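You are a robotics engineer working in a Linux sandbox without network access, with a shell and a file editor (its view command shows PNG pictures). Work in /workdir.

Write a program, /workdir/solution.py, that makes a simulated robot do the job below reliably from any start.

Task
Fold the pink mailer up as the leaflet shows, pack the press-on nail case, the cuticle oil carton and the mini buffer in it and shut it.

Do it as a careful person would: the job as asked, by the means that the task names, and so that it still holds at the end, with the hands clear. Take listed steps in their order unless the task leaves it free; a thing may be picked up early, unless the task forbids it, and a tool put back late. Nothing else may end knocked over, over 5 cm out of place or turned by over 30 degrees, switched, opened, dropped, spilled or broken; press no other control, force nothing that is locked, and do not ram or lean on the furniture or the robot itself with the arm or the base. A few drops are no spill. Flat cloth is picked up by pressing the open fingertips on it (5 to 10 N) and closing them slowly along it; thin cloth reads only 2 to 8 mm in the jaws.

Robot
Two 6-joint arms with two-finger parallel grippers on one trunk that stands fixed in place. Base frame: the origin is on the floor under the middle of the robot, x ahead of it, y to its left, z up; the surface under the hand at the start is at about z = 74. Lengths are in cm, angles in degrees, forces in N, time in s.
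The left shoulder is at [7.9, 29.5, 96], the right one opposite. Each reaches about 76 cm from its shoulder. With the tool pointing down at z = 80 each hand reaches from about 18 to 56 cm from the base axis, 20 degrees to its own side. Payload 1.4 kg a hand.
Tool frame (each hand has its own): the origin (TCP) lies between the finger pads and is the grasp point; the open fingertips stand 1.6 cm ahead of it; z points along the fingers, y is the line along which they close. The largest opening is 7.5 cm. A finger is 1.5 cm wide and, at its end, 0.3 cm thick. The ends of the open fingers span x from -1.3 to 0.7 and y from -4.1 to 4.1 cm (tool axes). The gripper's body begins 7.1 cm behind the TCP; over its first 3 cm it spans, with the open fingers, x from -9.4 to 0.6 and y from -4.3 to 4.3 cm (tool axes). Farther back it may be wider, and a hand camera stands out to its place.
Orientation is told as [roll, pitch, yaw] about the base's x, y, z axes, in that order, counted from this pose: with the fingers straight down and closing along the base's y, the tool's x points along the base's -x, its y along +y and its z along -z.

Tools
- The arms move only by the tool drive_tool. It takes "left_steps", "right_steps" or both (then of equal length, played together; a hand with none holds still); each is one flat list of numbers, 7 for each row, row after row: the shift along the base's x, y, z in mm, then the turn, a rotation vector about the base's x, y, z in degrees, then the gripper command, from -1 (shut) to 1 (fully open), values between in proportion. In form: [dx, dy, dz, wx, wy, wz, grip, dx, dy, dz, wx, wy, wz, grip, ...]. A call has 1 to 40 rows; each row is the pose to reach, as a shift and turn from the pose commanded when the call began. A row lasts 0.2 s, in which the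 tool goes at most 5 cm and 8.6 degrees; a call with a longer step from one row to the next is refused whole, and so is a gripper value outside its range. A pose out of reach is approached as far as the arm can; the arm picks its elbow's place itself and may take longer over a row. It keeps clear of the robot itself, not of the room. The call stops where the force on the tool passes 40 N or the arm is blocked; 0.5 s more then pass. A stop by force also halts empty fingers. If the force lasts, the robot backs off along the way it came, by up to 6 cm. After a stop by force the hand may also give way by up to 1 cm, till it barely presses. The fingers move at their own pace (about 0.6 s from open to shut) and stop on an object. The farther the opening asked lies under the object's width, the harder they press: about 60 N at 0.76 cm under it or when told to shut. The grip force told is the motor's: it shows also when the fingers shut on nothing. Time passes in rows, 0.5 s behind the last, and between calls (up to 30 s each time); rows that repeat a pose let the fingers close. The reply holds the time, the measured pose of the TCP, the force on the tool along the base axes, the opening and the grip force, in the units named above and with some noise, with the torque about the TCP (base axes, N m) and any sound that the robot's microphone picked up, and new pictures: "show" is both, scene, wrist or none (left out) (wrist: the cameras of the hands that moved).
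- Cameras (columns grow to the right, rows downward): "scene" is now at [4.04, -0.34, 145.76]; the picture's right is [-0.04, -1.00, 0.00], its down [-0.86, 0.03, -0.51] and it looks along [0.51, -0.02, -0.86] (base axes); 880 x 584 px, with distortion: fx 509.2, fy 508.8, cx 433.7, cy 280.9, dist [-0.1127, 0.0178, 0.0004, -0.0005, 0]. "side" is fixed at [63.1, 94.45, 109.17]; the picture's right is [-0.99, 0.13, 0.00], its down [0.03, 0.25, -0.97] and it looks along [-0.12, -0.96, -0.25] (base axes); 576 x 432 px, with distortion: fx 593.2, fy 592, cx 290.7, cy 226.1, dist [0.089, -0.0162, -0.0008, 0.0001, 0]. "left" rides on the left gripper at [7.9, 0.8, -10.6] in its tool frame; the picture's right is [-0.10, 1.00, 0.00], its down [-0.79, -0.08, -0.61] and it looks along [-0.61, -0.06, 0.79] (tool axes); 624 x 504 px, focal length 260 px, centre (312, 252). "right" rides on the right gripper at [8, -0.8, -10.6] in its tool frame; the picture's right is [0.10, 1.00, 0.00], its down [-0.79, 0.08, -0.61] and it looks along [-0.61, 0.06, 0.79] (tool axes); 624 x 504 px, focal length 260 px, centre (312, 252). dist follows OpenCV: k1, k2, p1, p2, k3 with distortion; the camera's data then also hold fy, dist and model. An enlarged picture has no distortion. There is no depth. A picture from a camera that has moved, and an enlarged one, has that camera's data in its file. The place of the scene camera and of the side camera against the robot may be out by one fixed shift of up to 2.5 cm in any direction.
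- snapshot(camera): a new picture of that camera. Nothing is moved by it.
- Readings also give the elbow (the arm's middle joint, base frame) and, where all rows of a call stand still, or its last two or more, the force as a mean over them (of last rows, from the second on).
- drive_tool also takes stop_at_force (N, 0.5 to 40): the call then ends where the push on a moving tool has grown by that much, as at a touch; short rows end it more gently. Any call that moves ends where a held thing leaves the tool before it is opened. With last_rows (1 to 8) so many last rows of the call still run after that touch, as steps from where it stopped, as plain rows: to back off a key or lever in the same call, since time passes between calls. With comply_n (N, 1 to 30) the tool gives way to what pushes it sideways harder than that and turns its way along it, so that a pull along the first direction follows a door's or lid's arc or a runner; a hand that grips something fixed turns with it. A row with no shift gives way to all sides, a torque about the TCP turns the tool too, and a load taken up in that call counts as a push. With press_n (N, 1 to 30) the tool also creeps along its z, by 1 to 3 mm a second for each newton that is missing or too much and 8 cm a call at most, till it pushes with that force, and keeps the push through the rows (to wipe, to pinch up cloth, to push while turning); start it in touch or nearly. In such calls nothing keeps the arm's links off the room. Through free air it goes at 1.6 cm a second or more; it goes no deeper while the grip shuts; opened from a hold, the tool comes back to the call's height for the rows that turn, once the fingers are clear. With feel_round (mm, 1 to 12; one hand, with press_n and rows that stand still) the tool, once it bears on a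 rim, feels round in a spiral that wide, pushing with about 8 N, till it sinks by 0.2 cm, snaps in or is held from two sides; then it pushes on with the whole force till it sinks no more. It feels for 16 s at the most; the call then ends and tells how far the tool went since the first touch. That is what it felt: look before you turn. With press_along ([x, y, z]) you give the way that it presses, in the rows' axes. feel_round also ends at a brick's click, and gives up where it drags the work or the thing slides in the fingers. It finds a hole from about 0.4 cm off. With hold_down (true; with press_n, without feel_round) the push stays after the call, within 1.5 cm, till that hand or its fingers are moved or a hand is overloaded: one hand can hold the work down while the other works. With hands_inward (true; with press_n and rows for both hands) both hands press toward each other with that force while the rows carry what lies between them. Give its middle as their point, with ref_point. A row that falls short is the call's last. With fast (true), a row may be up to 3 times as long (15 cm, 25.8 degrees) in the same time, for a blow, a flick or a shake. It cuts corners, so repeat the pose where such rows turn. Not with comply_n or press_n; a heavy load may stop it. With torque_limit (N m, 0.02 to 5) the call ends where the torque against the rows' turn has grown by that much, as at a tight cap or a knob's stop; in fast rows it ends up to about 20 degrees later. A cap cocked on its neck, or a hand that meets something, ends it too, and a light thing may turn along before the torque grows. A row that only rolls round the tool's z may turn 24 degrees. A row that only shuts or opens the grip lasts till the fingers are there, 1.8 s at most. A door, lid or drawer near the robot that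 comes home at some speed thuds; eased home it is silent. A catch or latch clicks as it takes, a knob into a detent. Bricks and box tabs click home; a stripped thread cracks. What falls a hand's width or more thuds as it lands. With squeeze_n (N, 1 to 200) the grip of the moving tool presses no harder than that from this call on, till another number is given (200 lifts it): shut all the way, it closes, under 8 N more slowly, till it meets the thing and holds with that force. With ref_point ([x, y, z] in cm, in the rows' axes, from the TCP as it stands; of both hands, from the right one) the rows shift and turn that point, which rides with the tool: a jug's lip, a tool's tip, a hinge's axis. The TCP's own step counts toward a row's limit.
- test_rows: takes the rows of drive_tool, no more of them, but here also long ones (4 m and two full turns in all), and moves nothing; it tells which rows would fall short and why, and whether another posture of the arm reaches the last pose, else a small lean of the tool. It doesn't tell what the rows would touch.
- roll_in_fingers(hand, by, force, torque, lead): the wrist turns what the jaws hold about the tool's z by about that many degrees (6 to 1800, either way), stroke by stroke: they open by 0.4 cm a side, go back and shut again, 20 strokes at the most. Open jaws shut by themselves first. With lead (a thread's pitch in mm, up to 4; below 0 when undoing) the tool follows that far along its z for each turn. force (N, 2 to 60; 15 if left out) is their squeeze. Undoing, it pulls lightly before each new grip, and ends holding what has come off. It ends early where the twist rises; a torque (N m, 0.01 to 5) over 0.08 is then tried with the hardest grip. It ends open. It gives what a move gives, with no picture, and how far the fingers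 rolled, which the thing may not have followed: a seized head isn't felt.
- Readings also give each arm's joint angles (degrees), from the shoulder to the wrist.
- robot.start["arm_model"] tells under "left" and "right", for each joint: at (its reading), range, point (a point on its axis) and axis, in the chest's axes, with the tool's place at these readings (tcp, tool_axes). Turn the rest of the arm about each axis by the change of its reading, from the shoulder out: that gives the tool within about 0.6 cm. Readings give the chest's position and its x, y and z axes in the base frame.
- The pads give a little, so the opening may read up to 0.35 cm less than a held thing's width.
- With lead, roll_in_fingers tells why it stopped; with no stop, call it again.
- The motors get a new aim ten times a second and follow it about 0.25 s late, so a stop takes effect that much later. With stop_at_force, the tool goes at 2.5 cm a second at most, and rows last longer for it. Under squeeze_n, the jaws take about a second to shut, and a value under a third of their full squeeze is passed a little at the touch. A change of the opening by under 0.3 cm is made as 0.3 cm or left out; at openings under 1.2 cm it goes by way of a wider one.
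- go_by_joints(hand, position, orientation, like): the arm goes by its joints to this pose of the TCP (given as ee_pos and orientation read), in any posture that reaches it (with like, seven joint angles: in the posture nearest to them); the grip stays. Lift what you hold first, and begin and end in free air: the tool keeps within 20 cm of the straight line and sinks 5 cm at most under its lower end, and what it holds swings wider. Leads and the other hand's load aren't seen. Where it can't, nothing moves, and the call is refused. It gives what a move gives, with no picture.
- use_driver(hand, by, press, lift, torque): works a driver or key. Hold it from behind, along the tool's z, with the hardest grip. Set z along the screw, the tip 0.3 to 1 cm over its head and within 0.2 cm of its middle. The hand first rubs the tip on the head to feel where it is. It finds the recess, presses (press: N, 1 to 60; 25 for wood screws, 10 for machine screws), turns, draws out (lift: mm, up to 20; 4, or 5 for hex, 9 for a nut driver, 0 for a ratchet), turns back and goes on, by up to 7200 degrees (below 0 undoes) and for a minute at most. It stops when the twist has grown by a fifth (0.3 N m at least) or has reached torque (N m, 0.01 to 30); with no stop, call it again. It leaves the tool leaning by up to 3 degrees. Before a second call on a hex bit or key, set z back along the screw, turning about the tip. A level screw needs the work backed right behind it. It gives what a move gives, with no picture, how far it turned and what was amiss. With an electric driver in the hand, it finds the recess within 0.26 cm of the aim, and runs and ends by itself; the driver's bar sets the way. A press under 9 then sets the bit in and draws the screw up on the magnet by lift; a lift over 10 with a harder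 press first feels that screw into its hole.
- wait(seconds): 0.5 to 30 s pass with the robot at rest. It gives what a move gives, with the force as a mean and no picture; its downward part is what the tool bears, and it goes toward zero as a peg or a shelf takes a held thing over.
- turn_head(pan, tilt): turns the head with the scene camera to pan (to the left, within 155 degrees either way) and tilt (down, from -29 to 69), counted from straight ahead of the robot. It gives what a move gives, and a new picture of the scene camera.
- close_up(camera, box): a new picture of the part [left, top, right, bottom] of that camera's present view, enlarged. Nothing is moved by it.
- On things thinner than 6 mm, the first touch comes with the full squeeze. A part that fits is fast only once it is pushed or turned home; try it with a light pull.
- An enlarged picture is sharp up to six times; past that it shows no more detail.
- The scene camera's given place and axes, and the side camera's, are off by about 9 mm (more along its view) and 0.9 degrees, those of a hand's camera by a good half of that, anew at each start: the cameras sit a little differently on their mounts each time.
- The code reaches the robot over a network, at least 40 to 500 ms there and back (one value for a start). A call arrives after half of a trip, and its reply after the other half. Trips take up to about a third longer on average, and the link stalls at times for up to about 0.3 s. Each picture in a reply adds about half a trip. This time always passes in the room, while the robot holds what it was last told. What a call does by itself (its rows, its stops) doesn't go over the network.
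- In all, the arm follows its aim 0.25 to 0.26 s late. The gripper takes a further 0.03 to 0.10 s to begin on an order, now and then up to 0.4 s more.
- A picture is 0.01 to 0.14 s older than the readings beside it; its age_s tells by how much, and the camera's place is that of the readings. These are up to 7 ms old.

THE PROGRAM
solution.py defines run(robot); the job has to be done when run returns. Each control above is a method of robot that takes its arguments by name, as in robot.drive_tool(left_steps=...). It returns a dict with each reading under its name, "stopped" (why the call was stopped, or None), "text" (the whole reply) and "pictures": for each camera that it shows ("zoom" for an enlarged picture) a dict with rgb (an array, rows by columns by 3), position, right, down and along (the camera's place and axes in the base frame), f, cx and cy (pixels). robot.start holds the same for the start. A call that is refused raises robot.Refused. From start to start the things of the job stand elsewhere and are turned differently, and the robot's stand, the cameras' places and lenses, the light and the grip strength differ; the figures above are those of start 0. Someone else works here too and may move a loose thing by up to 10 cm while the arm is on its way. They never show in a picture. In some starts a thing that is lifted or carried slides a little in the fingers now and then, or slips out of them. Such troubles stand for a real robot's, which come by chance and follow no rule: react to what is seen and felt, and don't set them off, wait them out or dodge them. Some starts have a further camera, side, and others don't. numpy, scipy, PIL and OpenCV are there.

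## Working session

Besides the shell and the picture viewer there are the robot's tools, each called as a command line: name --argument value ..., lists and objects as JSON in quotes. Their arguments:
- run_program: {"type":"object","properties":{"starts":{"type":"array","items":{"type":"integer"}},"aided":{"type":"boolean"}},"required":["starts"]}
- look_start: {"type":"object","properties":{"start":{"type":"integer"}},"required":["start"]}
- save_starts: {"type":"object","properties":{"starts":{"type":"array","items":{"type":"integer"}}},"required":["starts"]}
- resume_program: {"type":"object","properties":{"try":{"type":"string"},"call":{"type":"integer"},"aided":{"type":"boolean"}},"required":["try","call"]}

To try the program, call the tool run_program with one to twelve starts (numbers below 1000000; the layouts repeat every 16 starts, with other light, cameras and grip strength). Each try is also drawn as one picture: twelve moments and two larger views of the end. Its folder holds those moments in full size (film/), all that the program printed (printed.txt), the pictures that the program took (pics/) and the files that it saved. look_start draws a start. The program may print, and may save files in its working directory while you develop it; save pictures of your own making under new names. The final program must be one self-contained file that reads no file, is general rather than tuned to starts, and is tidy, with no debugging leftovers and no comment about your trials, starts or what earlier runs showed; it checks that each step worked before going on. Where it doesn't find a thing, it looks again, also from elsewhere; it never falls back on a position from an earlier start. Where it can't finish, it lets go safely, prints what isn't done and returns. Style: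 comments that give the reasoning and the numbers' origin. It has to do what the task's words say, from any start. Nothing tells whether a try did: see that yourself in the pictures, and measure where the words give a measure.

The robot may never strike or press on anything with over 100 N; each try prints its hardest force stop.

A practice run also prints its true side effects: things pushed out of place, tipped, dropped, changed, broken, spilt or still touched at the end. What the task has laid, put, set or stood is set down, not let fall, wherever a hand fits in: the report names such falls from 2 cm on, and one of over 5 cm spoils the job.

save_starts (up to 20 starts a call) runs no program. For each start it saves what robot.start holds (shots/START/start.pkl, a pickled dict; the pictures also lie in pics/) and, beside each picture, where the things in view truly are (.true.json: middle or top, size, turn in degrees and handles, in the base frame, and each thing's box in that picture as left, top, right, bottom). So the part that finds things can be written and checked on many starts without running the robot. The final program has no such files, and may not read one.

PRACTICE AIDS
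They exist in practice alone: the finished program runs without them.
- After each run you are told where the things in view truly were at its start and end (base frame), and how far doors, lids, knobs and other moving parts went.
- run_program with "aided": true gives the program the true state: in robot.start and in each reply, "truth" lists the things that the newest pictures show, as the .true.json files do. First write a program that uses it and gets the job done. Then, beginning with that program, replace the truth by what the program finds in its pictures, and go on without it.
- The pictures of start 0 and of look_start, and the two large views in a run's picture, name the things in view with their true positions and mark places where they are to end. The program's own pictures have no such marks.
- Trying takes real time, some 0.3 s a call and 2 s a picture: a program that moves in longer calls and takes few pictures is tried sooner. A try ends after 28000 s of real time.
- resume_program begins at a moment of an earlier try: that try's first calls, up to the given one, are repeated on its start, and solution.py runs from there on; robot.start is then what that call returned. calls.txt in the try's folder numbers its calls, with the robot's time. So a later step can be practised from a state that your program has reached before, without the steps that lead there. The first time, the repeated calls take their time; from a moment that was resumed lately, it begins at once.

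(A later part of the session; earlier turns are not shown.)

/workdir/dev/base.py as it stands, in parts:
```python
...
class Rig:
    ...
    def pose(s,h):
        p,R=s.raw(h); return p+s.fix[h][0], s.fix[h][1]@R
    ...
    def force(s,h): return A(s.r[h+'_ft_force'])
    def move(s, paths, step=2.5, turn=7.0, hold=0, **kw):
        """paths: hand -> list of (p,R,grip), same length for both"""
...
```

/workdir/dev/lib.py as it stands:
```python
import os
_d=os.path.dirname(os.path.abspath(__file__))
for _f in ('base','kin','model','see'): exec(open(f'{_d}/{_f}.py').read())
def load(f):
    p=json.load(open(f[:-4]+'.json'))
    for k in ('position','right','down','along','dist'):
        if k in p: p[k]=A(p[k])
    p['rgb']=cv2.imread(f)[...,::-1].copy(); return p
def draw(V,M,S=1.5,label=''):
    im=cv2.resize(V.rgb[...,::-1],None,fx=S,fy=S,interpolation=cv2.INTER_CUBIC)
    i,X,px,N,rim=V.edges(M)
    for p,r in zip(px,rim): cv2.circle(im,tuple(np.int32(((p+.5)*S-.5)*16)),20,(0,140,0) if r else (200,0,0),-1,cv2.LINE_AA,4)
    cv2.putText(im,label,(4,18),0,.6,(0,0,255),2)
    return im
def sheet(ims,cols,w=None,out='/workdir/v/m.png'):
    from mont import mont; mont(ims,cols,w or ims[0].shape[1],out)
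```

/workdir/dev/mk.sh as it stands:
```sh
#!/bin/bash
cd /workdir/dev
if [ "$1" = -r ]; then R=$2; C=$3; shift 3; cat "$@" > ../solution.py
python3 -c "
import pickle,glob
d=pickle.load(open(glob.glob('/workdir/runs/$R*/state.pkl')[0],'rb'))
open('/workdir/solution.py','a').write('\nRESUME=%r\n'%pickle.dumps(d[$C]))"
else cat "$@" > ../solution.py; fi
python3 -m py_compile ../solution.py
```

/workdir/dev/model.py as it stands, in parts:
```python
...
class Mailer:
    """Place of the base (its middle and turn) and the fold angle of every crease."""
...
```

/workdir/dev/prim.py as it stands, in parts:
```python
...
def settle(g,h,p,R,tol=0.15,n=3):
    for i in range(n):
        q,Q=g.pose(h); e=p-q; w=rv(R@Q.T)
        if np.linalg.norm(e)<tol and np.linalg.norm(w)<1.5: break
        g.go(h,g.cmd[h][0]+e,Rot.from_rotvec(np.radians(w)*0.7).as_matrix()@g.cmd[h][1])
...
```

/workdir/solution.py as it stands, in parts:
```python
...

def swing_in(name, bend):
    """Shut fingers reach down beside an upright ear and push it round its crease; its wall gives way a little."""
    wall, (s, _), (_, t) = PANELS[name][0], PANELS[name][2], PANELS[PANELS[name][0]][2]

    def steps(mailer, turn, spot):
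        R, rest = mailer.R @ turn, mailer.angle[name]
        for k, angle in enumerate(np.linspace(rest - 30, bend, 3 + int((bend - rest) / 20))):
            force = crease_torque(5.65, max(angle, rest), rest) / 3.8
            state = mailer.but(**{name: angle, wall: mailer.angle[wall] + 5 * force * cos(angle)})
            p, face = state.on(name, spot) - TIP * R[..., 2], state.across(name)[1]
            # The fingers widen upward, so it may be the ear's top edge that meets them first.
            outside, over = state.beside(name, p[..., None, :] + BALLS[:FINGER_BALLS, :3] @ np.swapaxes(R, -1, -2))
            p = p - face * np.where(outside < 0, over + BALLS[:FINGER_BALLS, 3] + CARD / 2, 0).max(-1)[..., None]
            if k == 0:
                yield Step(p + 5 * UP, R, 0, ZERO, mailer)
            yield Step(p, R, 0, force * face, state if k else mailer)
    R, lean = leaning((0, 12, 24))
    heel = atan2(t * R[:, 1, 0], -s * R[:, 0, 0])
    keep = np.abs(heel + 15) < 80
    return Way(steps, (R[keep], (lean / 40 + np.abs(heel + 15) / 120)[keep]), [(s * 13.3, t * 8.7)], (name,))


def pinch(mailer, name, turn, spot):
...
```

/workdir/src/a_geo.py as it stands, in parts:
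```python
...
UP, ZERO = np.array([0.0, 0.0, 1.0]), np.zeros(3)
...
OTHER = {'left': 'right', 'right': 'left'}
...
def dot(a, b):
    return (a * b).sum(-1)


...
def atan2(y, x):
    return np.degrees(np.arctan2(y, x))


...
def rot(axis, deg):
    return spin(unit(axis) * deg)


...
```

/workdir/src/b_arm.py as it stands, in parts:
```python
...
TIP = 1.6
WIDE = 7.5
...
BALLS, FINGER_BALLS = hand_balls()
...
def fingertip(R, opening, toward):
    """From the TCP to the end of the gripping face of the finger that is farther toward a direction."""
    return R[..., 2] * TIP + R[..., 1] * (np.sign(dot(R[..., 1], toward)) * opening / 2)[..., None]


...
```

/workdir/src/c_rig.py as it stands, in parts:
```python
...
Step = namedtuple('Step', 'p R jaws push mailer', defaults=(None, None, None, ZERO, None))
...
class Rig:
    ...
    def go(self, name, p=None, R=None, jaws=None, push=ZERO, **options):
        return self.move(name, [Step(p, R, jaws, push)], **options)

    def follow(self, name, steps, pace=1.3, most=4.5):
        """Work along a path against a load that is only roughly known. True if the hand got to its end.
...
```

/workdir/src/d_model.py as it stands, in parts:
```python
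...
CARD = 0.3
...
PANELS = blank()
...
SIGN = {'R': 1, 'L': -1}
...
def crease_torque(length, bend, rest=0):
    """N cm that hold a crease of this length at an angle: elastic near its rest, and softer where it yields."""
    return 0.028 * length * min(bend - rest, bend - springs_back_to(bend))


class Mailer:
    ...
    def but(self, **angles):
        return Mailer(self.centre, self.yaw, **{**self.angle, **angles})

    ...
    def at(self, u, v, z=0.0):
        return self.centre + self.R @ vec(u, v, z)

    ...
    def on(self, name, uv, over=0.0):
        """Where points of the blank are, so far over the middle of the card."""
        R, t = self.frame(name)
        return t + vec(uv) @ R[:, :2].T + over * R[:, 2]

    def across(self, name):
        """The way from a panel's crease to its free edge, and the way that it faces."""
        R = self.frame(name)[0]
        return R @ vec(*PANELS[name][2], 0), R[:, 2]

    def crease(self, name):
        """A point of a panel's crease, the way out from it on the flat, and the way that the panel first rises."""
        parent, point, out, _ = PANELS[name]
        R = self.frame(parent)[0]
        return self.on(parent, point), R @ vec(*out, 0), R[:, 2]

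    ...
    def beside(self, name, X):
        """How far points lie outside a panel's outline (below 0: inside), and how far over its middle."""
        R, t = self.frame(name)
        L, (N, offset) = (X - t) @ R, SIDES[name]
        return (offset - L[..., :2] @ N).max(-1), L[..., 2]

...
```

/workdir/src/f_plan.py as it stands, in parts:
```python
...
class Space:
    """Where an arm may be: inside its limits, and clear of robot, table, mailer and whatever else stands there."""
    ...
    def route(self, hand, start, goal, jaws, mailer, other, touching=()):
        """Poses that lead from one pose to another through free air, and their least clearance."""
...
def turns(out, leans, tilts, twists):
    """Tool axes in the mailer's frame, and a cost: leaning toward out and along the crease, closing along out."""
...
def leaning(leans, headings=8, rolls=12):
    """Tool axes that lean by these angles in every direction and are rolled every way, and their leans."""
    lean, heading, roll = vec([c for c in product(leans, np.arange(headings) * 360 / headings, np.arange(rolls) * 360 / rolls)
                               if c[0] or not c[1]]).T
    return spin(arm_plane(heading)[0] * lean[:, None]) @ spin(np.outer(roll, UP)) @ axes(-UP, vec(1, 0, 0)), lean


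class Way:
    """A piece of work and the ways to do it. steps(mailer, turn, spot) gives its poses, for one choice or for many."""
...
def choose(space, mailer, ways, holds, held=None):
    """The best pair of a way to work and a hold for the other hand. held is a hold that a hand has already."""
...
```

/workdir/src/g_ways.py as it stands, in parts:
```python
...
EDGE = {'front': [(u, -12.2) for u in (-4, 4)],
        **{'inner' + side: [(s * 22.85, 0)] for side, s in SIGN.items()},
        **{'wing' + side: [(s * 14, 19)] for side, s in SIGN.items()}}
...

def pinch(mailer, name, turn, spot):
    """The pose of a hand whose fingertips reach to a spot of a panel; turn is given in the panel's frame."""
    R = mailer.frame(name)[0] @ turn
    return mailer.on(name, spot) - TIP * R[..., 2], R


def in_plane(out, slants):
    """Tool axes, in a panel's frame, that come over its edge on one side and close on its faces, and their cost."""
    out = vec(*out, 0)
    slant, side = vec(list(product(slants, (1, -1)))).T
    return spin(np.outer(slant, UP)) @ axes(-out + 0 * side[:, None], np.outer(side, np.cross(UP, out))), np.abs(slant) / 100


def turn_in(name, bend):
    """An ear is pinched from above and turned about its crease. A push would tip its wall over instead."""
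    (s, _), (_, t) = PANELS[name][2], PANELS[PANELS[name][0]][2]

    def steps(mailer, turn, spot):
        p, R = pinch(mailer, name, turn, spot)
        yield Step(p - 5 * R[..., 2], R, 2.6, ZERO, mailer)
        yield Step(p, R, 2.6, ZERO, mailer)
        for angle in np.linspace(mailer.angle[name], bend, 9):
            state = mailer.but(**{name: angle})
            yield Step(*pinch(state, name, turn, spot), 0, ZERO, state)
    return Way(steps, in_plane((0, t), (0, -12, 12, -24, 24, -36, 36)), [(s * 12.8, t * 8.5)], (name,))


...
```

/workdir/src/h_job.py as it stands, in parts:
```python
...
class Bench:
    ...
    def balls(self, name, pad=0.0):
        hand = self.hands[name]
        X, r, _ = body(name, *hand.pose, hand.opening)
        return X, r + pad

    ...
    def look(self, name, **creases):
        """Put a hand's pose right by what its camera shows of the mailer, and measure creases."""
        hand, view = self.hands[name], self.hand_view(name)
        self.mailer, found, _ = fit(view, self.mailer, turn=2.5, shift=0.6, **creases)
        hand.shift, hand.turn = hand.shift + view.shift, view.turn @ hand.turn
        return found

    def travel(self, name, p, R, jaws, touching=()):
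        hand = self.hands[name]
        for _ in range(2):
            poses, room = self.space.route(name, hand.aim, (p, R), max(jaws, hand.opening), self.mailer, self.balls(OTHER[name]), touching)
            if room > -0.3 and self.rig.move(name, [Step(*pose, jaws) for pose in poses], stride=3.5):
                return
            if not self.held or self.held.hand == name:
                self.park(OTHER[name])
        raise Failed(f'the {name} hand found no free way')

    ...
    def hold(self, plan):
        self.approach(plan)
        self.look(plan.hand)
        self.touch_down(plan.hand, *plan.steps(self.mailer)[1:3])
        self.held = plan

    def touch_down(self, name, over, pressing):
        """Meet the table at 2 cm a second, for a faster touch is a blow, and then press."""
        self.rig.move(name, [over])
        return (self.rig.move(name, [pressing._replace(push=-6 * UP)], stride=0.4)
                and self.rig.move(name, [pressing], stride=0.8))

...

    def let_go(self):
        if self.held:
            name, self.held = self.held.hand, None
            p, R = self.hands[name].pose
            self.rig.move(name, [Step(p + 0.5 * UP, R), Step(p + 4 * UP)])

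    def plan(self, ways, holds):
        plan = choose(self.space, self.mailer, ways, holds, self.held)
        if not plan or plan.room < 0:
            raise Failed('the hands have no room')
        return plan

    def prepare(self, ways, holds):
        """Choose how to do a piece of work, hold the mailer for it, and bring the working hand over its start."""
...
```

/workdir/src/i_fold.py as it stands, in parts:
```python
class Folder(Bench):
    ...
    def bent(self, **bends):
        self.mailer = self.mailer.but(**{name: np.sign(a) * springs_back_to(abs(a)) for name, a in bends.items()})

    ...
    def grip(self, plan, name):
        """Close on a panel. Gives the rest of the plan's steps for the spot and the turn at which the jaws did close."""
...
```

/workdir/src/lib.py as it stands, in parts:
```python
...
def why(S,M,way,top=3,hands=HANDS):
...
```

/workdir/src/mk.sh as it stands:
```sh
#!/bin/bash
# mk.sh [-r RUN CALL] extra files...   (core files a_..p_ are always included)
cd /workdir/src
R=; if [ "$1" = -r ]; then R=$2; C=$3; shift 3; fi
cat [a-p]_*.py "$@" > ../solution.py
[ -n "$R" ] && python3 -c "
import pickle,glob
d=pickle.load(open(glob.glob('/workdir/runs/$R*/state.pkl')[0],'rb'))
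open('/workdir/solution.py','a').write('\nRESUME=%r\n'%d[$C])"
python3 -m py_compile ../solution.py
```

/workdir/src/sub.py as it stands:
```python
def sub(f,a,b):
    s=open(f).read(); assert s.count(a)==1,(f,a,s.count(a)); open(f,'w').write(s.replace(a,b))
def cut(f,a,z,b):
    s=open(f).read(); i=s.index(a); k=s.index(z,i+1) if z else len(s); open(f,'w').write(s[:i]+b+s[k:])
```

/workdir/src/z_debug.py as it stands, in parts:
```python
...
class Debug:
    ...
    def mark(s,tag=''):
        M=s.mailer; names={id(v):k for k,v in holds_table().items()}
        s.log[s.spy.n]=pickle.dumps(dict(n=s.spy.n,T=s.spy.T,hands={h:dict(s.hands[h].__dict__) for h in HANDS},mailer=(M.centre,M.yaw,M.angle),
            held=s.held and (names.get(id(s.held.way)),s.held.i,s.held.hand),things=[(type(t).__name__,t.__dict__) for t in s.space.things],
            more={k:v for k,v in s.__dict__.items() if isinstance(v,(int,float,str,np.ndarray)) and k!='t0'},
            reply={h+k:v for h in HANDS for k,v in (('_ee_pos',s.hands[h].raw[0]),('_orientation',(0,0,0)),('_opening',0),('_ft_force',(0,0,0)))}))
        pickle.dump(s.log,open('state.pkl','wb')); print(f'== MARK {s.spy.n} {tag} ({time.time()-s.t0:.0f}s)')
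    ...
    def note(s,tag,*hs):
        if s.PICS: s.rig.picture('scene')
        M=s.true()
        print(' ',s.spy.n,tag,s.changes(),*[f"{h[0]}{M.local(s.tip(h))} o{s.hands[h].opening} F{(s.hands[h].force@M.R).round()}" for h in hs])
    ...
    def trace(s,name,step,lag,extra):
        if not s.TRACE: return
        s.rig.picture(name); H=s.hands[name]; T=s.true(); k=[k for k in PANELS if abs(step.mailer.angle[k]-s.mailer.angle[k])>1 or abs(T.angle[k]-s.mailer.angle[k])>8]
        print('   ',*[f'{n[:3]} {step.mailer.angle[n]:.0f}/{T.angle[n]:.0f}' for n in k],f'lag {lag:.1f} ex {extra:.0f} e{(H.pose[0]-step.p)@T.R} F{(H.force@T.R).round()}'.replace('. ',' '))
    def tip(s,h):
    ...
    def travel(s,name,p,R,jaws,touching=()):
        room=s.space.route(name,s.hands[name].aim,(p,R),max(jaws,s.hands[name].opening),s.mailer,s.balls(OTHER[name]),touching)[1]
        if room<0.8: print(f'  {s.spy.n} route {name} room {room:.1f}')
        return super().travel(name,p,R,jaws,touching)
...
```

```bash
cd /workdir/src; python3 - <<'E'
from sub import *
sub('g_ways.py','def pinch(','''def swing_in(name, bend):
    """Shut fingers reach down beside an upright ear and push it round its crease."""
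    (s, _), (_, t) = PANELS[name][2], PANELS[PANELS[name][0]][2]

    def steps(mailer, turn, spot):
        R, rest = mailer.R @ turn, mailer.angle[name]
        for k, angle in enumerate(np.linspace(rest - 30, bend, 3 + int((bend - rest) / 20))):
            state = mailer.but(**{name: angle})
            p, face = state.on(name, spot) - TIP * R[..., 2], state.across(name)[1]
            # The fingers widen upward, so it may be the ear's top edge that meets them first.
            outside, over = state.beside(name, p[..., None, :] + BALLS[:FINGER_BALLS, :3] @ np.swapaxes(R, -1, -2))
            p = p - face * np.where(outside < 0, over + BALLS[:FINGER_BALLS, 3] + CARD / 2, 0).max(-1)[..., None]
            if k == 0:
                yield Step(p + 5 * UP, R, 0, ZERO, mailer)
            yield Step(p, R, 0, crease_torque(5.65, max(angle, rest), rest) / 3.8 * face, state if k else mailer)
    R, lean = leaning((0, 12, 24))
    heel = atan2(t * R[:, 1, 0], -s * R[:, 0, 0])
    keep = np.abs(heel + 15) < 80
    return Way(steps, (R[keep], (lean / 40 + np.abs(heel + 15) / 120)[keep]), [(s * 13.3, t * 8.7)], (name,))


def pinch(''')
sub('g_ways.py','def turn_in(','''def take_wall(name, out, spots):
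    """An upright wall is pinched from above, which keeps both it and the mailer in place."""
    def steps(mailer, turn, spot):
        p, R = pinch(mailer, name, turn, spot)
        yield Step(p - 6 * R[..., 2], R, 3, ZERO, mailer)
        yield Step(p, R, 3, ZERO, mailer)
        yield Step(p, R, 0, ZERO, mailer)
    return Way(steps, in_plane(out, (0, -15, 15, -30, 30, -45, 45)), spots, (name,))


def turn_in(''')
open('g_ways.py','a').write("AT_FRONT = take_wall('front', (0, -1), [(u, -8.6) for u in (-7, -4, 4, 7)])\n")
sub('h_job.py',"""        self.touch_down(plan.hand, *plan.steps(self.mailer)[1:3])
        self.held""","""        if plan.way.touching == ('table',):
            self.touch_down(plan.hand, *plan.steps(self.mailer)[1:3])
        else:
            self.grip(plan, plan.way.touching[0])
        self.held""")
open('i_fold.py','a').write('''    def swing(self, name, bend, holds):
        plan = self.prepare([swing_in(name, bend)], holds)
        rig, side, wall = self.rig, plan.hand, PANELS[name][0]
        self.look(side, **{name: 8, wall: 4})
        steps = plan.steps(self.mailer)
        rig.move(side, steps[:2], stride=1.5)
        rig.follow(side, steps[1:], pace=1.8, most=2)
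        self.note('swung', side)
        self.bent(**{name: bend})
        back = [Step(step.p) for step in steps[-2:1:-1] if step.mailer.angle[name] > self.mailer.angle[name] - 30]
        rig.move(side, back + [Step(back[-1].p + 5 * UP)], stride=1.5)
        self.look(side, **{name: 12, wall: 4})


''')
E
cat > x1.py <<'E'
class Job(Debug,Folder): pass
def run(robot):
    j=Job(robot)
    for n in ('fearR','fearL'):
        j.TRACE=n=='fearR'; j.swing(n,150 if n=='fearR' else 115,[AT_FRONT]); j.mark(n)
E
cat > t.py <<'E'
from lib import *
S=Space()
M=Mailer((37,-14.1),-125,front=89,back=57,lid=-57,wingR=65,fearR=2,fearL=-17,bearR=81)
for n in ('fearR','fearL'):
    p=choose(S,M,[swing_in(n,150)],[AT_FRONT]); print(p and (p.hand,p.room))
why(S,M,swing_in('bearL',120))
E
python3 t.py; ./mk.sh -r 071 211 z_debug.py x1.py
```

```text
('right', np.float64(0.8510249675909268))
('left', np.float64(1.357751286994183))
   l 54 z [-0.   0.4 -0.9] x [1. 0. 0.] [-13.3   8.7] reach -2.9@0 wingL -1.3@1[-1  1 -8.] bearL -1.0@1[-1  3 -8.]
   l 59 z [-0.   0.4 -0.9] x [ 0.9 -0.5 -0.2] [-13.3   8.7] reach -3.4@0 wingL -0.9@1[-1 -1 -5.] bearL -0.5@1[-1  1 -5.]
   l 55 z [-0.   0.4 -0.9] x [0.9 0.5 0.2] [-13.3   8.7] reach -3.6@1 table -2.5@1[-0  0  1.] wingL -2.1@1[ -4   0 -10.]
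   r 6 z [-0.   0.2 -1. ] x [ 1. -0.  0.] [-13.3   8.7] wingL -0.1@1[-1 -1 -5.] bearL -0.1@1[-1  1 -5.] reach 0.3@3
   r 23 z [-0.2  0.  -1. ] x [ 0.8 -0.5 -0.2] [-13.3   8.7] wingL -0.1@1[-0 -1 -4.] bearL 0.6@1[-0  1 -4.] back 1.2@1[-1  1 -5.]
   r 25 z [-0.1 -0.1 -1. ] x [ 0.9  0.5 -0.2] [-13.3   8.7] wingL -0.2@1[-2  1 -4.] lid 0.3@1[-1  1 -5.] bearL 0.8@1[-3  1 -4.]
```

resume_program --try "071_start3" --call 211 --aided true

```text
start 3: the program crashed; ended at 385 s after 10 calls; force stops 0; side effects: nail mailer front is still touched; picture: runs/072_start3/film.png
truly, at the start (base frame, cm): pink mailer middle [39.0, -27.4, 74.1], turned -127.0 degrees; press-on nail case middle [49.9, 13.0, 75.2], turned -179.0 degrees; pink mailer inside top [39.3, -27.7, 74.3], turned -127.0 degrees; cuticle oil carton middle [49.8, 20.2, 75.2], turned -179.0 degrees; mini buffer middle [49.7, 25.8, 75.2], turned -179.0 degrees; pink mailer left front ear middle [39.2, -12.4, 74.1], turned to -0.0 degrees (shut 90.0, open 0.0); pink mailer front wall middle [31.8, -21.9, 74.1], turned to 0.0 degrees (shut 90.0, open 0.0); pink mailer left outer wall middle [46.8, -17.1, 74.1], turned to -0.0 degrees (shut 90.0, open 0.0); pink mailer left wall top middle [49.0, -14.3, 74.1], turned to 0.0 degrees (shut 90.0, open 0.0); pink mailer right front ear middle [24.5, -31.6, 74.1], turned to -0.0 degrees (shut 90.0, open 0.0); pink mailer left inner wall middle [51.0, -11.6, 74.1], turned to 0.0 degrees (shut 90.0, open 0.0); pink mailer right outer wall middle [31.1, -37.8, 74.1], turned to -0.0 degrees (shut 90.0, open 0.0); pink mailer left back ear middle [53.4, -23.2, 74.1], turned to 0.0 degrees (shut 90.0, open 0.0); pink mailer back wall middle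 [46.2, -32.9, 74.1], turned to -0.0 degrees (shut 90.0, open 0.0); pink mailer right wall top middle [29.0, -40.5, 74.1], turned to 0.0 degrees (shut 90.0, open 0.0); pink mailer right inner wall middle [26.9, -43.3, 74.1], turned to 0.0 degrees (shut 90.0, open 0.0)
truly, at the end (base frame, cm): pink mailer middle [37.0, -14.2, 74.2], turned -123.0 degrees; press-on nail case middle [49.9, 13.0, 75.2], turned -179.0 degrees; pink mailer inside top [37.3, -14.4, 74.3], turned -123.0 degrees; cuticle oil carton middle [49.8, 20.2, 75.2], turned -179.0 degrees; mini buffer middle [49.7, 25.8, 75.2], turned -179.0 degrees; pink mailer left front ear middle [37.9, -0.5, 77.2], turned to -17.4 degrees (shut 90.0, open 0.0); pink mailer front wall middle [32.0, -11.0, 77.3], turned to 90.1 degrees (shut 90.0, open 0.0); pink mailer left outer wall middle [44.1, -3.3, 74.2], turned to 0.6 degrees (shut 90.0, open 0.0); pink mailer left wall top middle [46.0, -0.4, 74.2], turned to 0.0 degrees (shut 90.0, open 0.0); pink mailer left inner wall middle [47.8, 2.5, 74.3], turned to -0.0 degrees (shut 90.0, open 0.0); pink mailer left back ear middle [49.9, -8.2, 76.7], turned to -1.0 degrees (shut 90.0, open 0.0); pink mailer back wall middle [43.3, -18.4, 76.8], turned to 57.2 degrees (shut 90.0, open 0.0); pink mailer right front ear middle [25.5, -21.2, 77.2], turned to 2.1 degrees (shut 90.0, open 0.0); pink mailer right back ear middle [36.0, -25.4, 78.1], turned to 81.3 degrees (shut 90.0, open 0.0); pink mailer left lid wing middle [55.7, -13.2, 79.5], turned to 0.1 degrees (shut 90.0, open 0.0); pink mailer right outer wall middle [29.9, -25.1, 74.2], turned to -0.0 degrees (shut 90.0, open 0.0)
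truly, parts that move: pink mailer left front ear turns from 90 (shut) to 0 (open) degrees: -0 at the start, -35.5 to -0 on the way, -17.4 at the end; pink mailer front wall turns from 90 (shut) to 0 (open) degrees: 0 at the start, 0 to 150.1 on the way, 90.1 at the end; pink mailer left outer wall turns from 90 (shut) to 0 (open) degrees: -0 at the start, -0 to 2.3 on the way, 0.6 at the end; pink mailer left wall top turns from 90 (shut) to 0 (open) degrees: 0 at the start, 0 to 0 on the way, 0 at the end; pink mailer right front ear turns from 90 (shut) to 0 (open) degrees: -0 at the start, -41 to 17.4 on the way, 2.1 at the end; pink mailer left inner wall turns from 90 (shut) to 0 (open) degrees: 0 at the start, 0 to 0 on the way, -0 at the end; pink mailer right outer wall turns from 90 (shut) to 0 (open) degrees: -0 at the start, -9.2 to 0.9 on the way, -0 at the end; pink mailer left back ear turns from 90 (shut) to 0 (open) degrees: 0 at the start, -11.2 to 0.1 on the way, -1 at the end
  211 PLAN room 1.1 right spot[13.3 -8.7] z[-0.3 -0.3 -0.9] x[-0.8 -0.4  0.4] | hold left spot[-7.  -8.6] z[ 0.3  0.  -1. ] x[-1.   0.  -0.3]
  221 pinched [ 37.  -14.2]-123  l[-7.1 -6.1  2.7] o0.23 F[-2. -4.  1.]
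  221 route right room -0.7
Traceback (most recent call last):
  File "solution.py", line 1302, in run
    j.TRACE=n=='fearR'; j.swing(n,150 if n=='fearR' else 115,[AT_FRONT]); j.mark(n)
                        ~~~~~~~^^^^^^^^^^^^^^^^^^^^^^^^^^^^^^^^^^^^^^^^^
  File "solution.py", line 1207, in swing
    plan = self.prepare([swing_in(name, bend)], holds)
  File "solution.py", line 1058, in prepare
    self.approach(plan)
    ~~~~~~~~~~~~~^^^^^^
  File "solution.py", line 1013, in approach
    self.travel(plan.hand, step.p, step.R, WIDE if len(self.hands[plan.hand].mounts) < 3 else step.jaws)
    ~~~~~~~~~~~^^^^^^^^^^^^^^^^^^^^^^^^^^^^^^^^^^^^^^^^^^^^^^^^^^^^^^^^^^^^^^^^^^^^^^^^^^^^^^^^^^^^^^^^^
  File "solution.py", line 1292, in travel
    return super().travel(name,p,R,jaws,touching)
           ~~~~~~~~~~~~~~^^^^^^^^^^^^^^^^^^^^^^^^
  File "solution.py", line 1003, in travel
    raise Failed(f'the {name} hand found no free way')
<run_path>.Failed: the right hand found no free way
```

```bash
cd /workdir/src; python3 - <<'E'
from sub import *
sub('h_job.py',"""            poses, room = self.space.route(name, hand.aim, (p, R), max(jaws, hand.opening), self.mailer, self.balls(OTHER[name]), touching)
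            if room > -0.3 and self.rig.move(name, [Step(*pose, jaws) for pose in poses], stride=3.5):""","""            slim = min(jaws, hand.jaws)
            poses, room = self.space.route(name, hand.aim, (p, R), slim, self.mailer, self.balls(OTHER[name]), touching)
            if room > -0.3 and self.rig.move(name, [Step(*pose, slim) for pose in poses] + [Step(jaws=jaws)], stride=3.5):""")
sub('z_debug.py',"max(jaws,s.hands[name].opening)","min(jaws,s.hands[name].jaws)")
E
./mk.sh -r 071 211 z_debug.py x1.py
```

```text
(no output)
```

resume_program --try "071_start3" --call 211 --aided true

```text
start 3: the program crashed; ended at 445 s after 46 calls; force stops 0; side effects: nail mailer on the floor; staff tee on the floor; shirt basket was pushed out of place; staff tee was pushed out of place; picture: runs/073_start3/film.png
truly, at the start (base frame, cm): pink mailer middle [39.0, -27.4, 74.1], turned -127.0 degrees; press-on nail case middle [49.9, 13.0, 75.2], turned -179.0 degrees; pink mailer inside top [39.3, -27.7, 74.3], turned -127.0 degrees; cuticle oil carton middle [49.8, 20.2, 75.2], turned -179.0 degrees; mini buffer middle [49.7, 25.8, 75.2], turned -179.0 degrees; pink mailer left front ear middle [39.2, -12.4, 74.1], turned to -0.0 degrees (shut 90.0, open 0.0); pink mailer front wall middle [31.8, -21.9, 74.1], turned to 0.0 degrees (shut 90.0, open 0.0); pink mailer left outer wall middle [46.8, -17.1, 74.1], turned to -0.0 degrees (shut 90.0, open 0.0); pink mailer left wall top middle [49.0, -14.3, 74.1], turned to 0.0 degrees (shut 90.0, open 0.0); pink mailer right front ear middle [24.5, -31.6, 74.1], turned to -0.0 degrees (shut 90.0, open 0.0); pink mailer left inner wall middle [51.0, -11.6, 74.1], turned to 0.0 degrees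 (shut 90.0, open 0.0); pink mailer right outer wall middle [31.1, -37.8, 74.1], turned to -0.0 degrees (shut 90.0, open 0.0); pink mailer left back ear middle [53.4, -23.2, 74.1], turned to 0.0 degrees (shut 90.0, open 0.0); pink mailer back wall middle [46.2, -32.9, 74.1], turned to -0.0 degrees (shut 90.0, open 0.0); pink mailer right wall top middle [29.0, -40.5, 74.1], turned to 0.0 degrees (shut 90.0, open 0.0); pink mailer right inner wall middle [26.9, -43.3, 74.1], turned to 0.0 degrees (shut 90.0, open 0.0)
truly, at the end (base frame, cm): pink mailer middle [-9.0, 67.0, 4.7], turned 153.0 degrees; press-on nail case middle [49.8, 13.7, 75.2], turned -171.0 degrees; pink mailer inside top [-9.2, 66.7, 4.5], turned 153.0 degrees; cuticle oil carton middle [49.8, 20.2, 75.2], turned -179.0 degrees; mini buffer middle [49.7, 25.8, 75.2], turned -179.0 degrees; cream order tray middle [49.8, 19.0, 74.6], turned -179.0 degrees
truly, parts that move: pink mailer left front ear turns from 90 (shut) to 0 (open) degrees: -0 at the start, -17.4 to -0 on the way, -17.4 at the end; pink mailer front wall turns from 90 (shut) to 0 (open) degrees: 0 at the start, -64.9 to 89.9 on the way, -64.9 at the end; pink mailer left outer wall turns from 90 (shut) to 0 (open) degrees: -0 at the start, -0 to 0.8 on the way, -0 at the end; pink mailer left wall top turns from 90 (shut) to 0 (open) degrees: 0 at the start, 0 to 0.8 on the way, 0.8 at the end; pink mailer right front ear turns from 90 (shut) to 0 (open) degrees: -0 at the start, -0 to 150.1 on the way, 81.6 at the end; pink mailer left inner wall turns from 90 (shut) to 0 (open) degrees: 0 at the start, 0 to 2.4 on the way, 2.4 at the end; pink mailer right outer wall turns from 90 (shut) to 0 (open) degrees: -0 at the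 start, -0 to 0.3 on the way, 0.2 at the end; pink mailer left back ear turns from 90 (shut) to 0 (open) degrees: 0 at the start, -24 to 0 on the way, -24 at the end

    fea 91/84 lag -0.1 ex 0 e[ 0   0  -0.1] F[ 4 -4  1.]
    fea 130/115 lag -0.3 ex 0 e[-0.1  0.3  0 ] F[ 4 -3  3.]
    fea 150/147 lag -0.4 ex 0 e[ 0.2 -0.3 -0.1] F[ 1  6 -4.]
    fea 150/150 lag -0.1 ex 0 e[-0  -0   0.1] F[ 2 -0 -1.]
  244 swung [ 37.1 -14.3]-124 fearR=148 r[ 6.5 -3.5  3. ] o0.0 F[ 2. -0. -1.]
  246 look r q0.97 fix[ 0.1 -0.5  0.5][ 2. -6.  0.] fearR~85 front~91 [ 37.1 -14.3]-124 fearR=82
== MARK 246 fearR (148s)
  246 PLAN room 1.4 left spot[-13.3  -8.7] z[ 0.1  0.1 -1. ] x[ 0.5 -0.9 -0.1] | hold right spot[ 7.  -8.6] z[-0.  0. -1.] x[1. 0. 0.]
   >> 248 heard: thud, thud
   >> 249 heard: thud
  252 look r q0.00 fix[ 0.1 -0.5  0.5][ 2. -6.  0.] [-9. 67.]153 TILT 45 front=-65 back=33 bearL=-24 innerL=2
   >> 253 right hand out of reach, approached as far as the arm can: row 8 (row 8: joint 4 at its end (1 is at the shoulder); short by 0.8 cm and 1.0 degrees)
   >> 254 right hand out of reach, approached as far as the arm can: row 1 (row 1: joint 4 at its end (1 is at the shoulder); short by 2.3 cm and 5.0 degrees)
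   >> 255 right hand out of reach, approached as far as the arm can: row 1 (row 1: joint 4 at its end (1 is at the shoulder); short by 2.1 cm and 5.0 degrees)
  257 pinched [-9. 67.]153 TILT 45  r[-57.7  45.9   5.9] o0.0 F[-2. 10.  0.]
  257 route left room -10.4
Traceback (most recent call last):
  File "solution.py", line 1303, in run
    j.TRACE=n=='fearR'; j.swing(n,150 if n=='fearR' else 115,[AT_FRONT]); j.mark(n)
                        ~~~~~~~^^^^^^^^^^^^^^^^^^^^^^^^^^^^^^^^^^^^^^^^^
  File "solution.py", line 1208, in swing
    plan = self.prepare([swing_in(name, bend)], holds)
  File "solution.py", line 1059, in prepare
    self.approach(plan)
    ~~~~~~~~~~~~~^^^^^^
  File "solution.py", line 1014, in approach
    self.travel(plan.hand, step.p, step.R, WIDE if len(self.hands[plan.hand].mounts) < 3 else step.jaws)
    ~~~~~~~~~~~^^^^^^^^^^^^^^^^^^^^^^^^^^^^^^^^^^^^^^^^^^^^^^^^^^^^^^^^^^^^^^^^^^^^^^^^^^^^^^^^^^^^^^^^^
  File "solution.py", line 1293, in travel
    return super().travel(name,p,R,jaws,touching)
           ~~~~~~~~~~~~~~^^^^^^^^^^^^^^^^^^^^^^^^
  File "solution.py", line 1004, in travel
    raise Failed(f'the {name} hand found no free way')
<run_path>.Failed: the left hand found no free way
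```

```bash
cd /workdir/src
python3 - <<'E'
from sub import *
cut('h_job.py','    def let_go(','    def plan(','''    def let_go(self):
        if self.held:
            name, pinched, self.held = self.held.hand, self.held.way.touching != ('table',), None
            p, R = self.hands[name].pose
            if pinched:
                self.rig.move(name, [Step(p, R), Step(jaws=3)], rest=3)
                self.rig.go(name, p - 6 * R[:, 2])
            else:
                self.rig.move(name, [Step(p + 0.5 * UP, R), Step(p + 4 * UP)])

''')
sub('g_ways.py','def swing_in(','''def roll_over(side):
    """The inner finger carries a side flap up and over; the outer one comes down behind the outer wall and backs it."""
    outer, top, inner = (name + side for name in ('outer', 'top', 'inner'))

    def steps(mailer, turn, spot):
        out = mailer.crease(outer)[1]
        # Angles of the outer wall and of the two creases of its top together, as equally stiff creases share a push.
        for k, (wall, fold) in enumerate([(6, 10), (25, 25), (45, 42), (68, 58), (84, 75), (88, 100), (90, 125), (90, 150)]):
            state, slope = mailer.but(**{outer: wall, top: fold / 2, inner: fold / 2}), wall + fold
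            R = rot(np.cross(UP, out), np.interp(slope, (50, 125), (34, 0))) @ mailer.R @ turn
            # It starts near the front, which is lifted most, and ends with the finger's heel clear of the walls.
            v = np.interp(slope, (16, 160), (-3.5, 0)) + np.interp(slope, (16, 160), (0, 2)) * turn[..., 1, :1]
            edge, (along, face) = state.on(inner, spot + v * (0, 1), -CARD / 2), state.across(inner)
            tip = edge - np.where(dot(R[..., 2], face)[..., None] < 0, -(2.0 if k == 0 else 2.8) * R[..., 2] - 0.6 * out, 1.9 * along - 0.15 * out)
            jaws = 0 if slope < 130 else min(WIDE, dot(state.crease(top)[0] - state.on(inner, (SIGN[side] * 21, 0)), out) + np.interp(fold, (100, 125), (2.5, 0.6)))
            p = tip - fingertip(R, jaws, -out)
            if k == 0:
                yield Step(p + 2.5 * out + 4 * UP, R, 0, ZERO, mailer)
                yield Step(p + 2.5 * out, R, 0, ZERO, mailer)
            yield Step(p, R, jaws, face * crease_torque(11, fold / 2) / 4.2 * (fold < 120), state)
        p = state.on(top, spot * 0 + (SIGN[side] * 16.47, 0) + v * (0, 1)) * (1, 1, 0) + p * (0, 0, 1)
        yield Step(p, R, 0.9, ZERO, mailer.but(**{outer: 90, top: 90, inner: 90}))
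    return Way(steps, turns(PANELS[outer][2], (0,), (0, -15, 15, -28, 28), (0, 180)), EDGE[inner], ('table', outer, top, inner, 'fear' + side, 'bear' + side))


def swing_in(''')
open('i_fold.py','a').write('''    def side_wall(self, side):
        plan = self.prepare([roll_over(side)], [AT_FRONT])
        rig, name, other = self.rig, plan.hand, self.hands[OTHER[plan.hand]]
        self.look(name)
        steps = plan.steps(self.mailer)
        rig.move(name, steps[:2], stride=1.2)
        (p, R), Q, pivot = other.aim, rot(-self.mailer.u, 14), self.mailer.at(0, 5.9)
        rig.go(other.name, pivot + Q @ (p - pivot), Q @ R, stride=1)
        self.note('lifted', name, other.name)
        rig.move(name, steps[2:3], stride=0.7)
        rig.settle(name, steps[2])
        rig.go(other.name, p, R, push=-7 * UP, stride=0.7)
        self.note('under', name, other.name)
        rig.follow(name, steps[2:-1], pace=2)
        self.note('over', name, other.name)
        self.mark('over')
        rig.move(name, [steps[-1]._replace(jaws=0)], stride=0.4, squeeze_n=30, rest=5)
        self.note('squeezed', name, other.name)
        rig.go(name, jaws=3, squeeze_n=200, rest=2)
        rig.go(name, steps[-1].p - 7 * steps[-1].R[:, 2])
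        self.look(name, **{n + side: 8 for n in ('outer', 'top', 'inner')})


''')
sub('z_debug.py',"print('   ',*[f'{n[:3]} {step.mailer.angle[n]:.0f}/{T.angle[n]:.0f}' for n in k],f'lag {lag:.1f} ex {extra:.0f} e{(H.pose[0]-step.p)@T.R} F{(H.force@T.R).round()}'.replace('. ',' '))",
"t=s.spy.T['pink mailer']['tilt']; print('   ',*[f'{n[:2]}{step.mailer.angle[n]:.0f}/{T.angle[n]:.0f}' for n in k],f'T{t}' if t else '',f'l{lag:.1f} F'+','.join(f'{v:.0f}' for v in H.force@T.R))")
E
cat > t.py <<'E'
from lib import *
S=Space()
M=Mailer((37,-14.1),-125,front=89,back=57,lid=-57,wingR=65,fearR=82,fearL=-17,bearR=81)
why(S,M,roll_over('R'))
p=choose(S,M,[roll_over('R')],[AT_FRONT]); print(p and (p.hand,p.room))
why(S,M.but(fearL=80,bearL=80),roll_over('L'))
E
cat > x1.py <<'E'
class Job(Debug,Folder): pass
def run(robot):
    j=Job(robot)
    j.TRACE=True; j.side_wall('R'); j.mark('sideR')
E
python3 t.py; ./mk.sh -r 073 246 z_debug.py x1.py
```

```text
   l 8 z [-0.5  0.5 -0.7] x [0.3 0.9 0.4] [22.85  0.  ] reach -13.7@1 J6 -5.8@8 chest -5.6@1[ -4   0 -10.]
   l 4 z [-0.5  0.3 -0.8] x [0.1 1.  0.2] [22.85  0.  ] reach -19.0@0 J6 -5.8@8 chest -4.8@1[ -4   0 -10.]
   l 9 z [-0.5  0.5 -0.7] x [-0.3 -0.9 -0.4] [22.85  0.  ] reach -22.0@0 chest -4.4@1[  8   0 -12.] innerR 1.3@10[-0  1 -4.]
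   r 3 z [-0.5 -0.3 -0.8] x [ 0.1 -1.   0.2] [22.85  0.  ] chest -0.1@1[  8   0 -12.] bearR 0.0@10[-5 -1 -4.] topR 0.6@10[-5  1 -4.]
   r 7 z [-0.5 -0.5 -0.7] x [ 0.3 -0.9  0.4] [22.85  0.  ] wingR -1.1@9[-8 -1 -8.] back -1.0@9[-9  1 -5.] lid -0.6@9[-9  1 -5.]
   r 1 z [-0.6  0.  -0.8] x [ 0. -1.  0.] [22.85  0.  ] chest -1.6@1[  8   0 -12.] bearR 1.2@10[-5 -1 -4.] innerR 1.8@10[-0  1 -4.]
('right', np.float64(-0.12699921734867115))
   l 2 z [ 0.5  0.3 -0.8] x [ 0.1 -1.  -0.2] [-22.85   0.  ] innerL 1.6@10[-0 -1 -4.] topL 1.6@10[-0 -1 -4.] outerL 1.7@10[-0  1 -4.]
   l 6 z [ 0.5  0.5 -0.7] x [ 0.3 -0.9 -0.4] [-22.85   0.  ] innerL 1.3@10[-0 -1 -4.] topL 1.3@10[-0 -1 -4.] outerL 1.3@10[-0  1 -4.]
   l 0 z [ 0.6 -0.  -0.8] x [ 0. -1.  0.] [-22.85   0.  ] reach -3.5@0 J4 -0.9@4 bearL 1.2@10[-5  1 -4.]
   r 7 z [ 0.5  0.5 -0.7] x [-0.3  0.9  0.4] [-22.85   0.  ] reach -19.1@1 front -0.8@9[-5  1 -5.] J4 -0.8@4
   r 3 z [ 0.5  0.3 -0.8] x [-0.1  1.   0.2] [-22.85   0.  ] reach -20.8@0 J4 -3.0@4 front 0.4@10[-7  1 -5.]
   r 6 z [ 0.5  0.5 -0.7] x [ 0.3 -0.9 -0.4] [-22.85   0.  ] reach -22.5@0 J4 -2.7@4 innerL 1.3@10[-0 -1 -4.]
```

```bash
cd /workdir/src; sed -i 's/plan.room < 0:/plan.room < -0.3:/' h_job.py; ./mk.sh -r 073 246 z_debug.py x1.py
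```

```text
(no output)
```

resume_program --try "073_start3" --call 246 --aided true

```text
start 3: the program ran to its end; ended at 464 s after 43 calls; force stops 1, the hardest at 44 N; side effects: nail mailer front is still touched; nail mailer right inner is still touched; picture: runs/074_start3/film.png
truly, at the start (base frame, cm): pink mailer middle [39.0, -27.4, 74.1], turned -127.0 degrees; press-on nail case middle [49.9, 13.0, 75.2], turned -179.0 degrees; pink mailer inside top [39.3, -27.7, 74.3], turned -127.0 degrees; cuticle oil carton middle [49.8, 20.2, 75.2], turned -179.0 degrees; mini buffer middle [49.7, 25.8, 75.2], turned -179.0 degrees; pink mailer left front ear middle [39.2, -12.4, 74.1], turned to -0.0 degrees (shut 90.0, open 0.0); pink mailer front wall middle [31.8, -21.9, 74.1], turned to 0.0 degrees (shut 90.0, open 0.0); pink mailer left outer wall middle [46.8, -17.1, 74.1], turned to -0.0 degrees (shut 90.0, open 0.0); pink mailer left wall top middle [49.0, -14.3, 74.1], turned to 0.0 degrees (shut 90.0, open 0.0); pink mailer right front ear middle [24.5, -31.6, 74.1], turned to -0.0 degrees (shut 90.0, open 0.0); pink mailer left inner wall middle [51.0, -11.6, 74.1], turned to 0.0 degrees (shut 90.0, open 0.0); pink mailer right outer wall middle [31.1, -37.8, 74.1], turned to -0.0 degrees (shut 90.0, open 0.0); pink mailer left back ear middle [53.4, -23.2, 74.1], turned to 0.0 degrees (shut 90.0, open 0.0); pink mailer back wall middle [46.2, -32.9, 74.1], turned to -0.0 degrees (shut 90.0, open 0.0); pink mailer right wall top middle [29.0, -40.5, 74.1], turned to 0.0 degrees (shut 90.0, open 0.0); pink mailer right inner wall middle [26.9, -43.3, 74.1], turned to 0.0 degrees (shut 90.0, open 0.0)
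truly, at the end (base frame, cm): pink mailer middle [38.1, -14.1, 75.0], turned -121.0 degrees; press-on nail case middle [49.8, 13.3, 75.2], turned -180.0 degrees; pink mailer inside top [38.5, -14.3, 75.2], turned -121.0 degrees; cuticle oil carton middle [49.8, 20.5, 75.2], turned -180.0 degrees; mini buffer middle [49.8, 26.1, 75.2], turned -180.0 degrees; pink mailer right inner wall middle [34.2, -20.8, 82.9], turned to 80.9 degrees (shut 90.0, open 0.0); pink mailer right wall top middle [32.6, -23.5, 82.2], turned to 11.1 degrees (shut 90.0, open 0.0); pink mailer left front ear middle [38.6, -0.2, 77.5], turned to -17.4 degrees (shut 90.0, open 0.0); pink mailer right front ear middle [30.3, -20.3, 78.9], turned to 87.7 degrees (shut 90.0, open 0.0); pink mailer right outer wall middle [32.8, -23.0, 78.7], turned to 77.0 degrees (shut 90.0, open 0.0); pink mailer front wall middle [33.1, -10.8, 78.3], turned to 85.9 degrees (shut 90.0, open 0.0); pink mailer left outer wall middle [44.9, -3.0, 74.4], turned to 2.1 degrees (shut 90.0, open 0.0); pink mailer right back ear middle [37.5, -25.0, 79.4], turned to 82.6 degrees (shut 90.0, open 0.0); pink mailer left wall top middle [46.7, 0.0, 74.3], turned to 1.3 degrees (shut 90.0, open 0.0); pink mailer left inner wall middle [48.5, 2.9, 74.4], turned to 1.2 degrees (shut 90.0, open 0.0); pink mailer left back ear middle [50.8, -7.5, 76.7], turned to -0.9 degrees (shut 90.0, open 0.0)
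truly, parts that move: pink mailer left front ear turns from 90 (shut) to 0 (open) degrees: -0 at the start, -17.4 to -0 on the way, -17.4 at the end; pink mailer front wall turns from 90 (shut) to 0 (open) degrees: 0 at the start, 0 to 89.9 on the way, 85.9 at the end; pink mailer left outer wall turns from 90 (shut) to 0 (open) degrees: -0 at the start, -0 to 2.1 on the way, 2.1 at the end; pink mailer left wall top turns from 90 (shut) to 0 (open) degrees: 0 at the start, 0 to 2.1 on the way, 1.3 at the end; pink mailer right front ear turns from 90 (shut) to 0 (open) degrees: -0 at the start, -0 to 150.1 on the way, 87.7 at the end; pink mailer left inner wall turns from 90 (shut) to 0 (open) degrees: 0 at the start, 0 to 1.2 on the way, 1.2 at the end; pink mailer right outer wall turns from 90 (shut) to 0 (open) degrees: -0 at the start, -0 to 90.4 on the way, 77 at the end; pink mailer left back ear turns from 90 (shut) to 0 (open) degrees: 0 at the start, -1 to 0 on the way, -0.9 at the end
  246 PLAN room -0.1 right spot[22.9  0. ] z[ 0.  -0.3 -1. ] x[-0.  -1.   0.3] | hold left spot[-7.  -8.6] z[ 0.3  0.  -1. ] x[-1.   0.  -0.3]
  248 look r q0.25 fix[-0.1 -1.1 -0.1][-2. -4. -0.] [ 37.1 -14.3]-124 
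  251 lifted [ 37.3 -15.1]-124 TILT 15 front=85 r[23.7 -5.7  2.5] o0.0 F[ 1.  6. 11.] l[-7.4 -5.   5.8] o0.23 F[ 0. -7.  1.]
   >> 253 right hand out of reach, approached as far as the arm can: row 1 (row 1: the arm would meet the robot's body; short by 0.4 cm and 1.0 degrees)
   >> 254 right hand out of reach, approached as far as the arm can: row 1 (row 1: the arm would meet the robot's body; short by 1.1 cm and 3.0 degrees)
  256 under [ 37.2 -13.8]-124 front=89 outerR=3 topR=6 innerR=6 r[22.8 -4.5  1.4] o0.0 F[6. 0. 8.] l[-7.  -6.1  2.6] o0.23 F[-1.  7.  7.]
    ou25/-0 to12/10 in12/10  l1.3 F11,2,-2
    ou25/7 to12/16 in12/29  l0.2 F5,-0,-2
    ou45/14 to21/17 in21/31  l-0.3 F4,-1,-3
    ou45/32 to21/14 in21/26  l-0.6 F3,-0,-4
    ou45/46 to21/11 in21/22  l-0.7 F3,0,-4
    ou68/58 to29/11 in29/21  l-0.7 F3,-5,0
    ou68/73 to29/11 in29/21  l-1.1 F4,-4,0
    fe82/90 be81/91 ou68/90 to29/11 in29/21  l-0.7 F5,-4,-1
    be81/92 ou88/90 to50/21 in50/54  l-0.9 F-1,-1,4
    be81/91 ou90/89 to62/21 in62/78  l-0.8 F-1,0,5
    fe82/90 be81/91 ou90/90 to62/14 in62/92  l0.8 F10,0,14
    be81/90 ou90/90 to62/12 in62/102  l2.5 F4,5,25
    be81/90 ou90/90 to62/13 in62/106  l3.9 F5,6,31
   >> 283 stopped in row 3 (right hand): the force on the tool passed its limit at 44 N (the readings are from after the stop); the commanded pose is now the measured one
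  284 over [ 37.6 -13.5]-122 back=61 fearR=90 bearR=90 outerR=90 topR=14 innerR=108 r[10.9 -2.4  4.5] o3.69 F[1. 1. 2.] l[-7.2 -6.   2.6] o0.23 F[0. 1. 3.]
== MARK 284 over (171s)
  286 squeezed [ 37.6 -13.5]-122  r[11.1 -2.2  5.1] o3.5 F[ 7.  1. 15.] l[-7.2 -6.   2.6] o0.23 F[-0.  1. -1.]
  289 look r q0.54 fix[-0.7 -0.6 -0. ][ 2. -7.  2.] outerR~73 topR~10 innerR~80 [ 38.1 -14.2]-121 TILT 4 front=86 fearR=88 bearR=84 outerR=79 topR=11 innerR=82
== MARK 289 sideR (196s)
```

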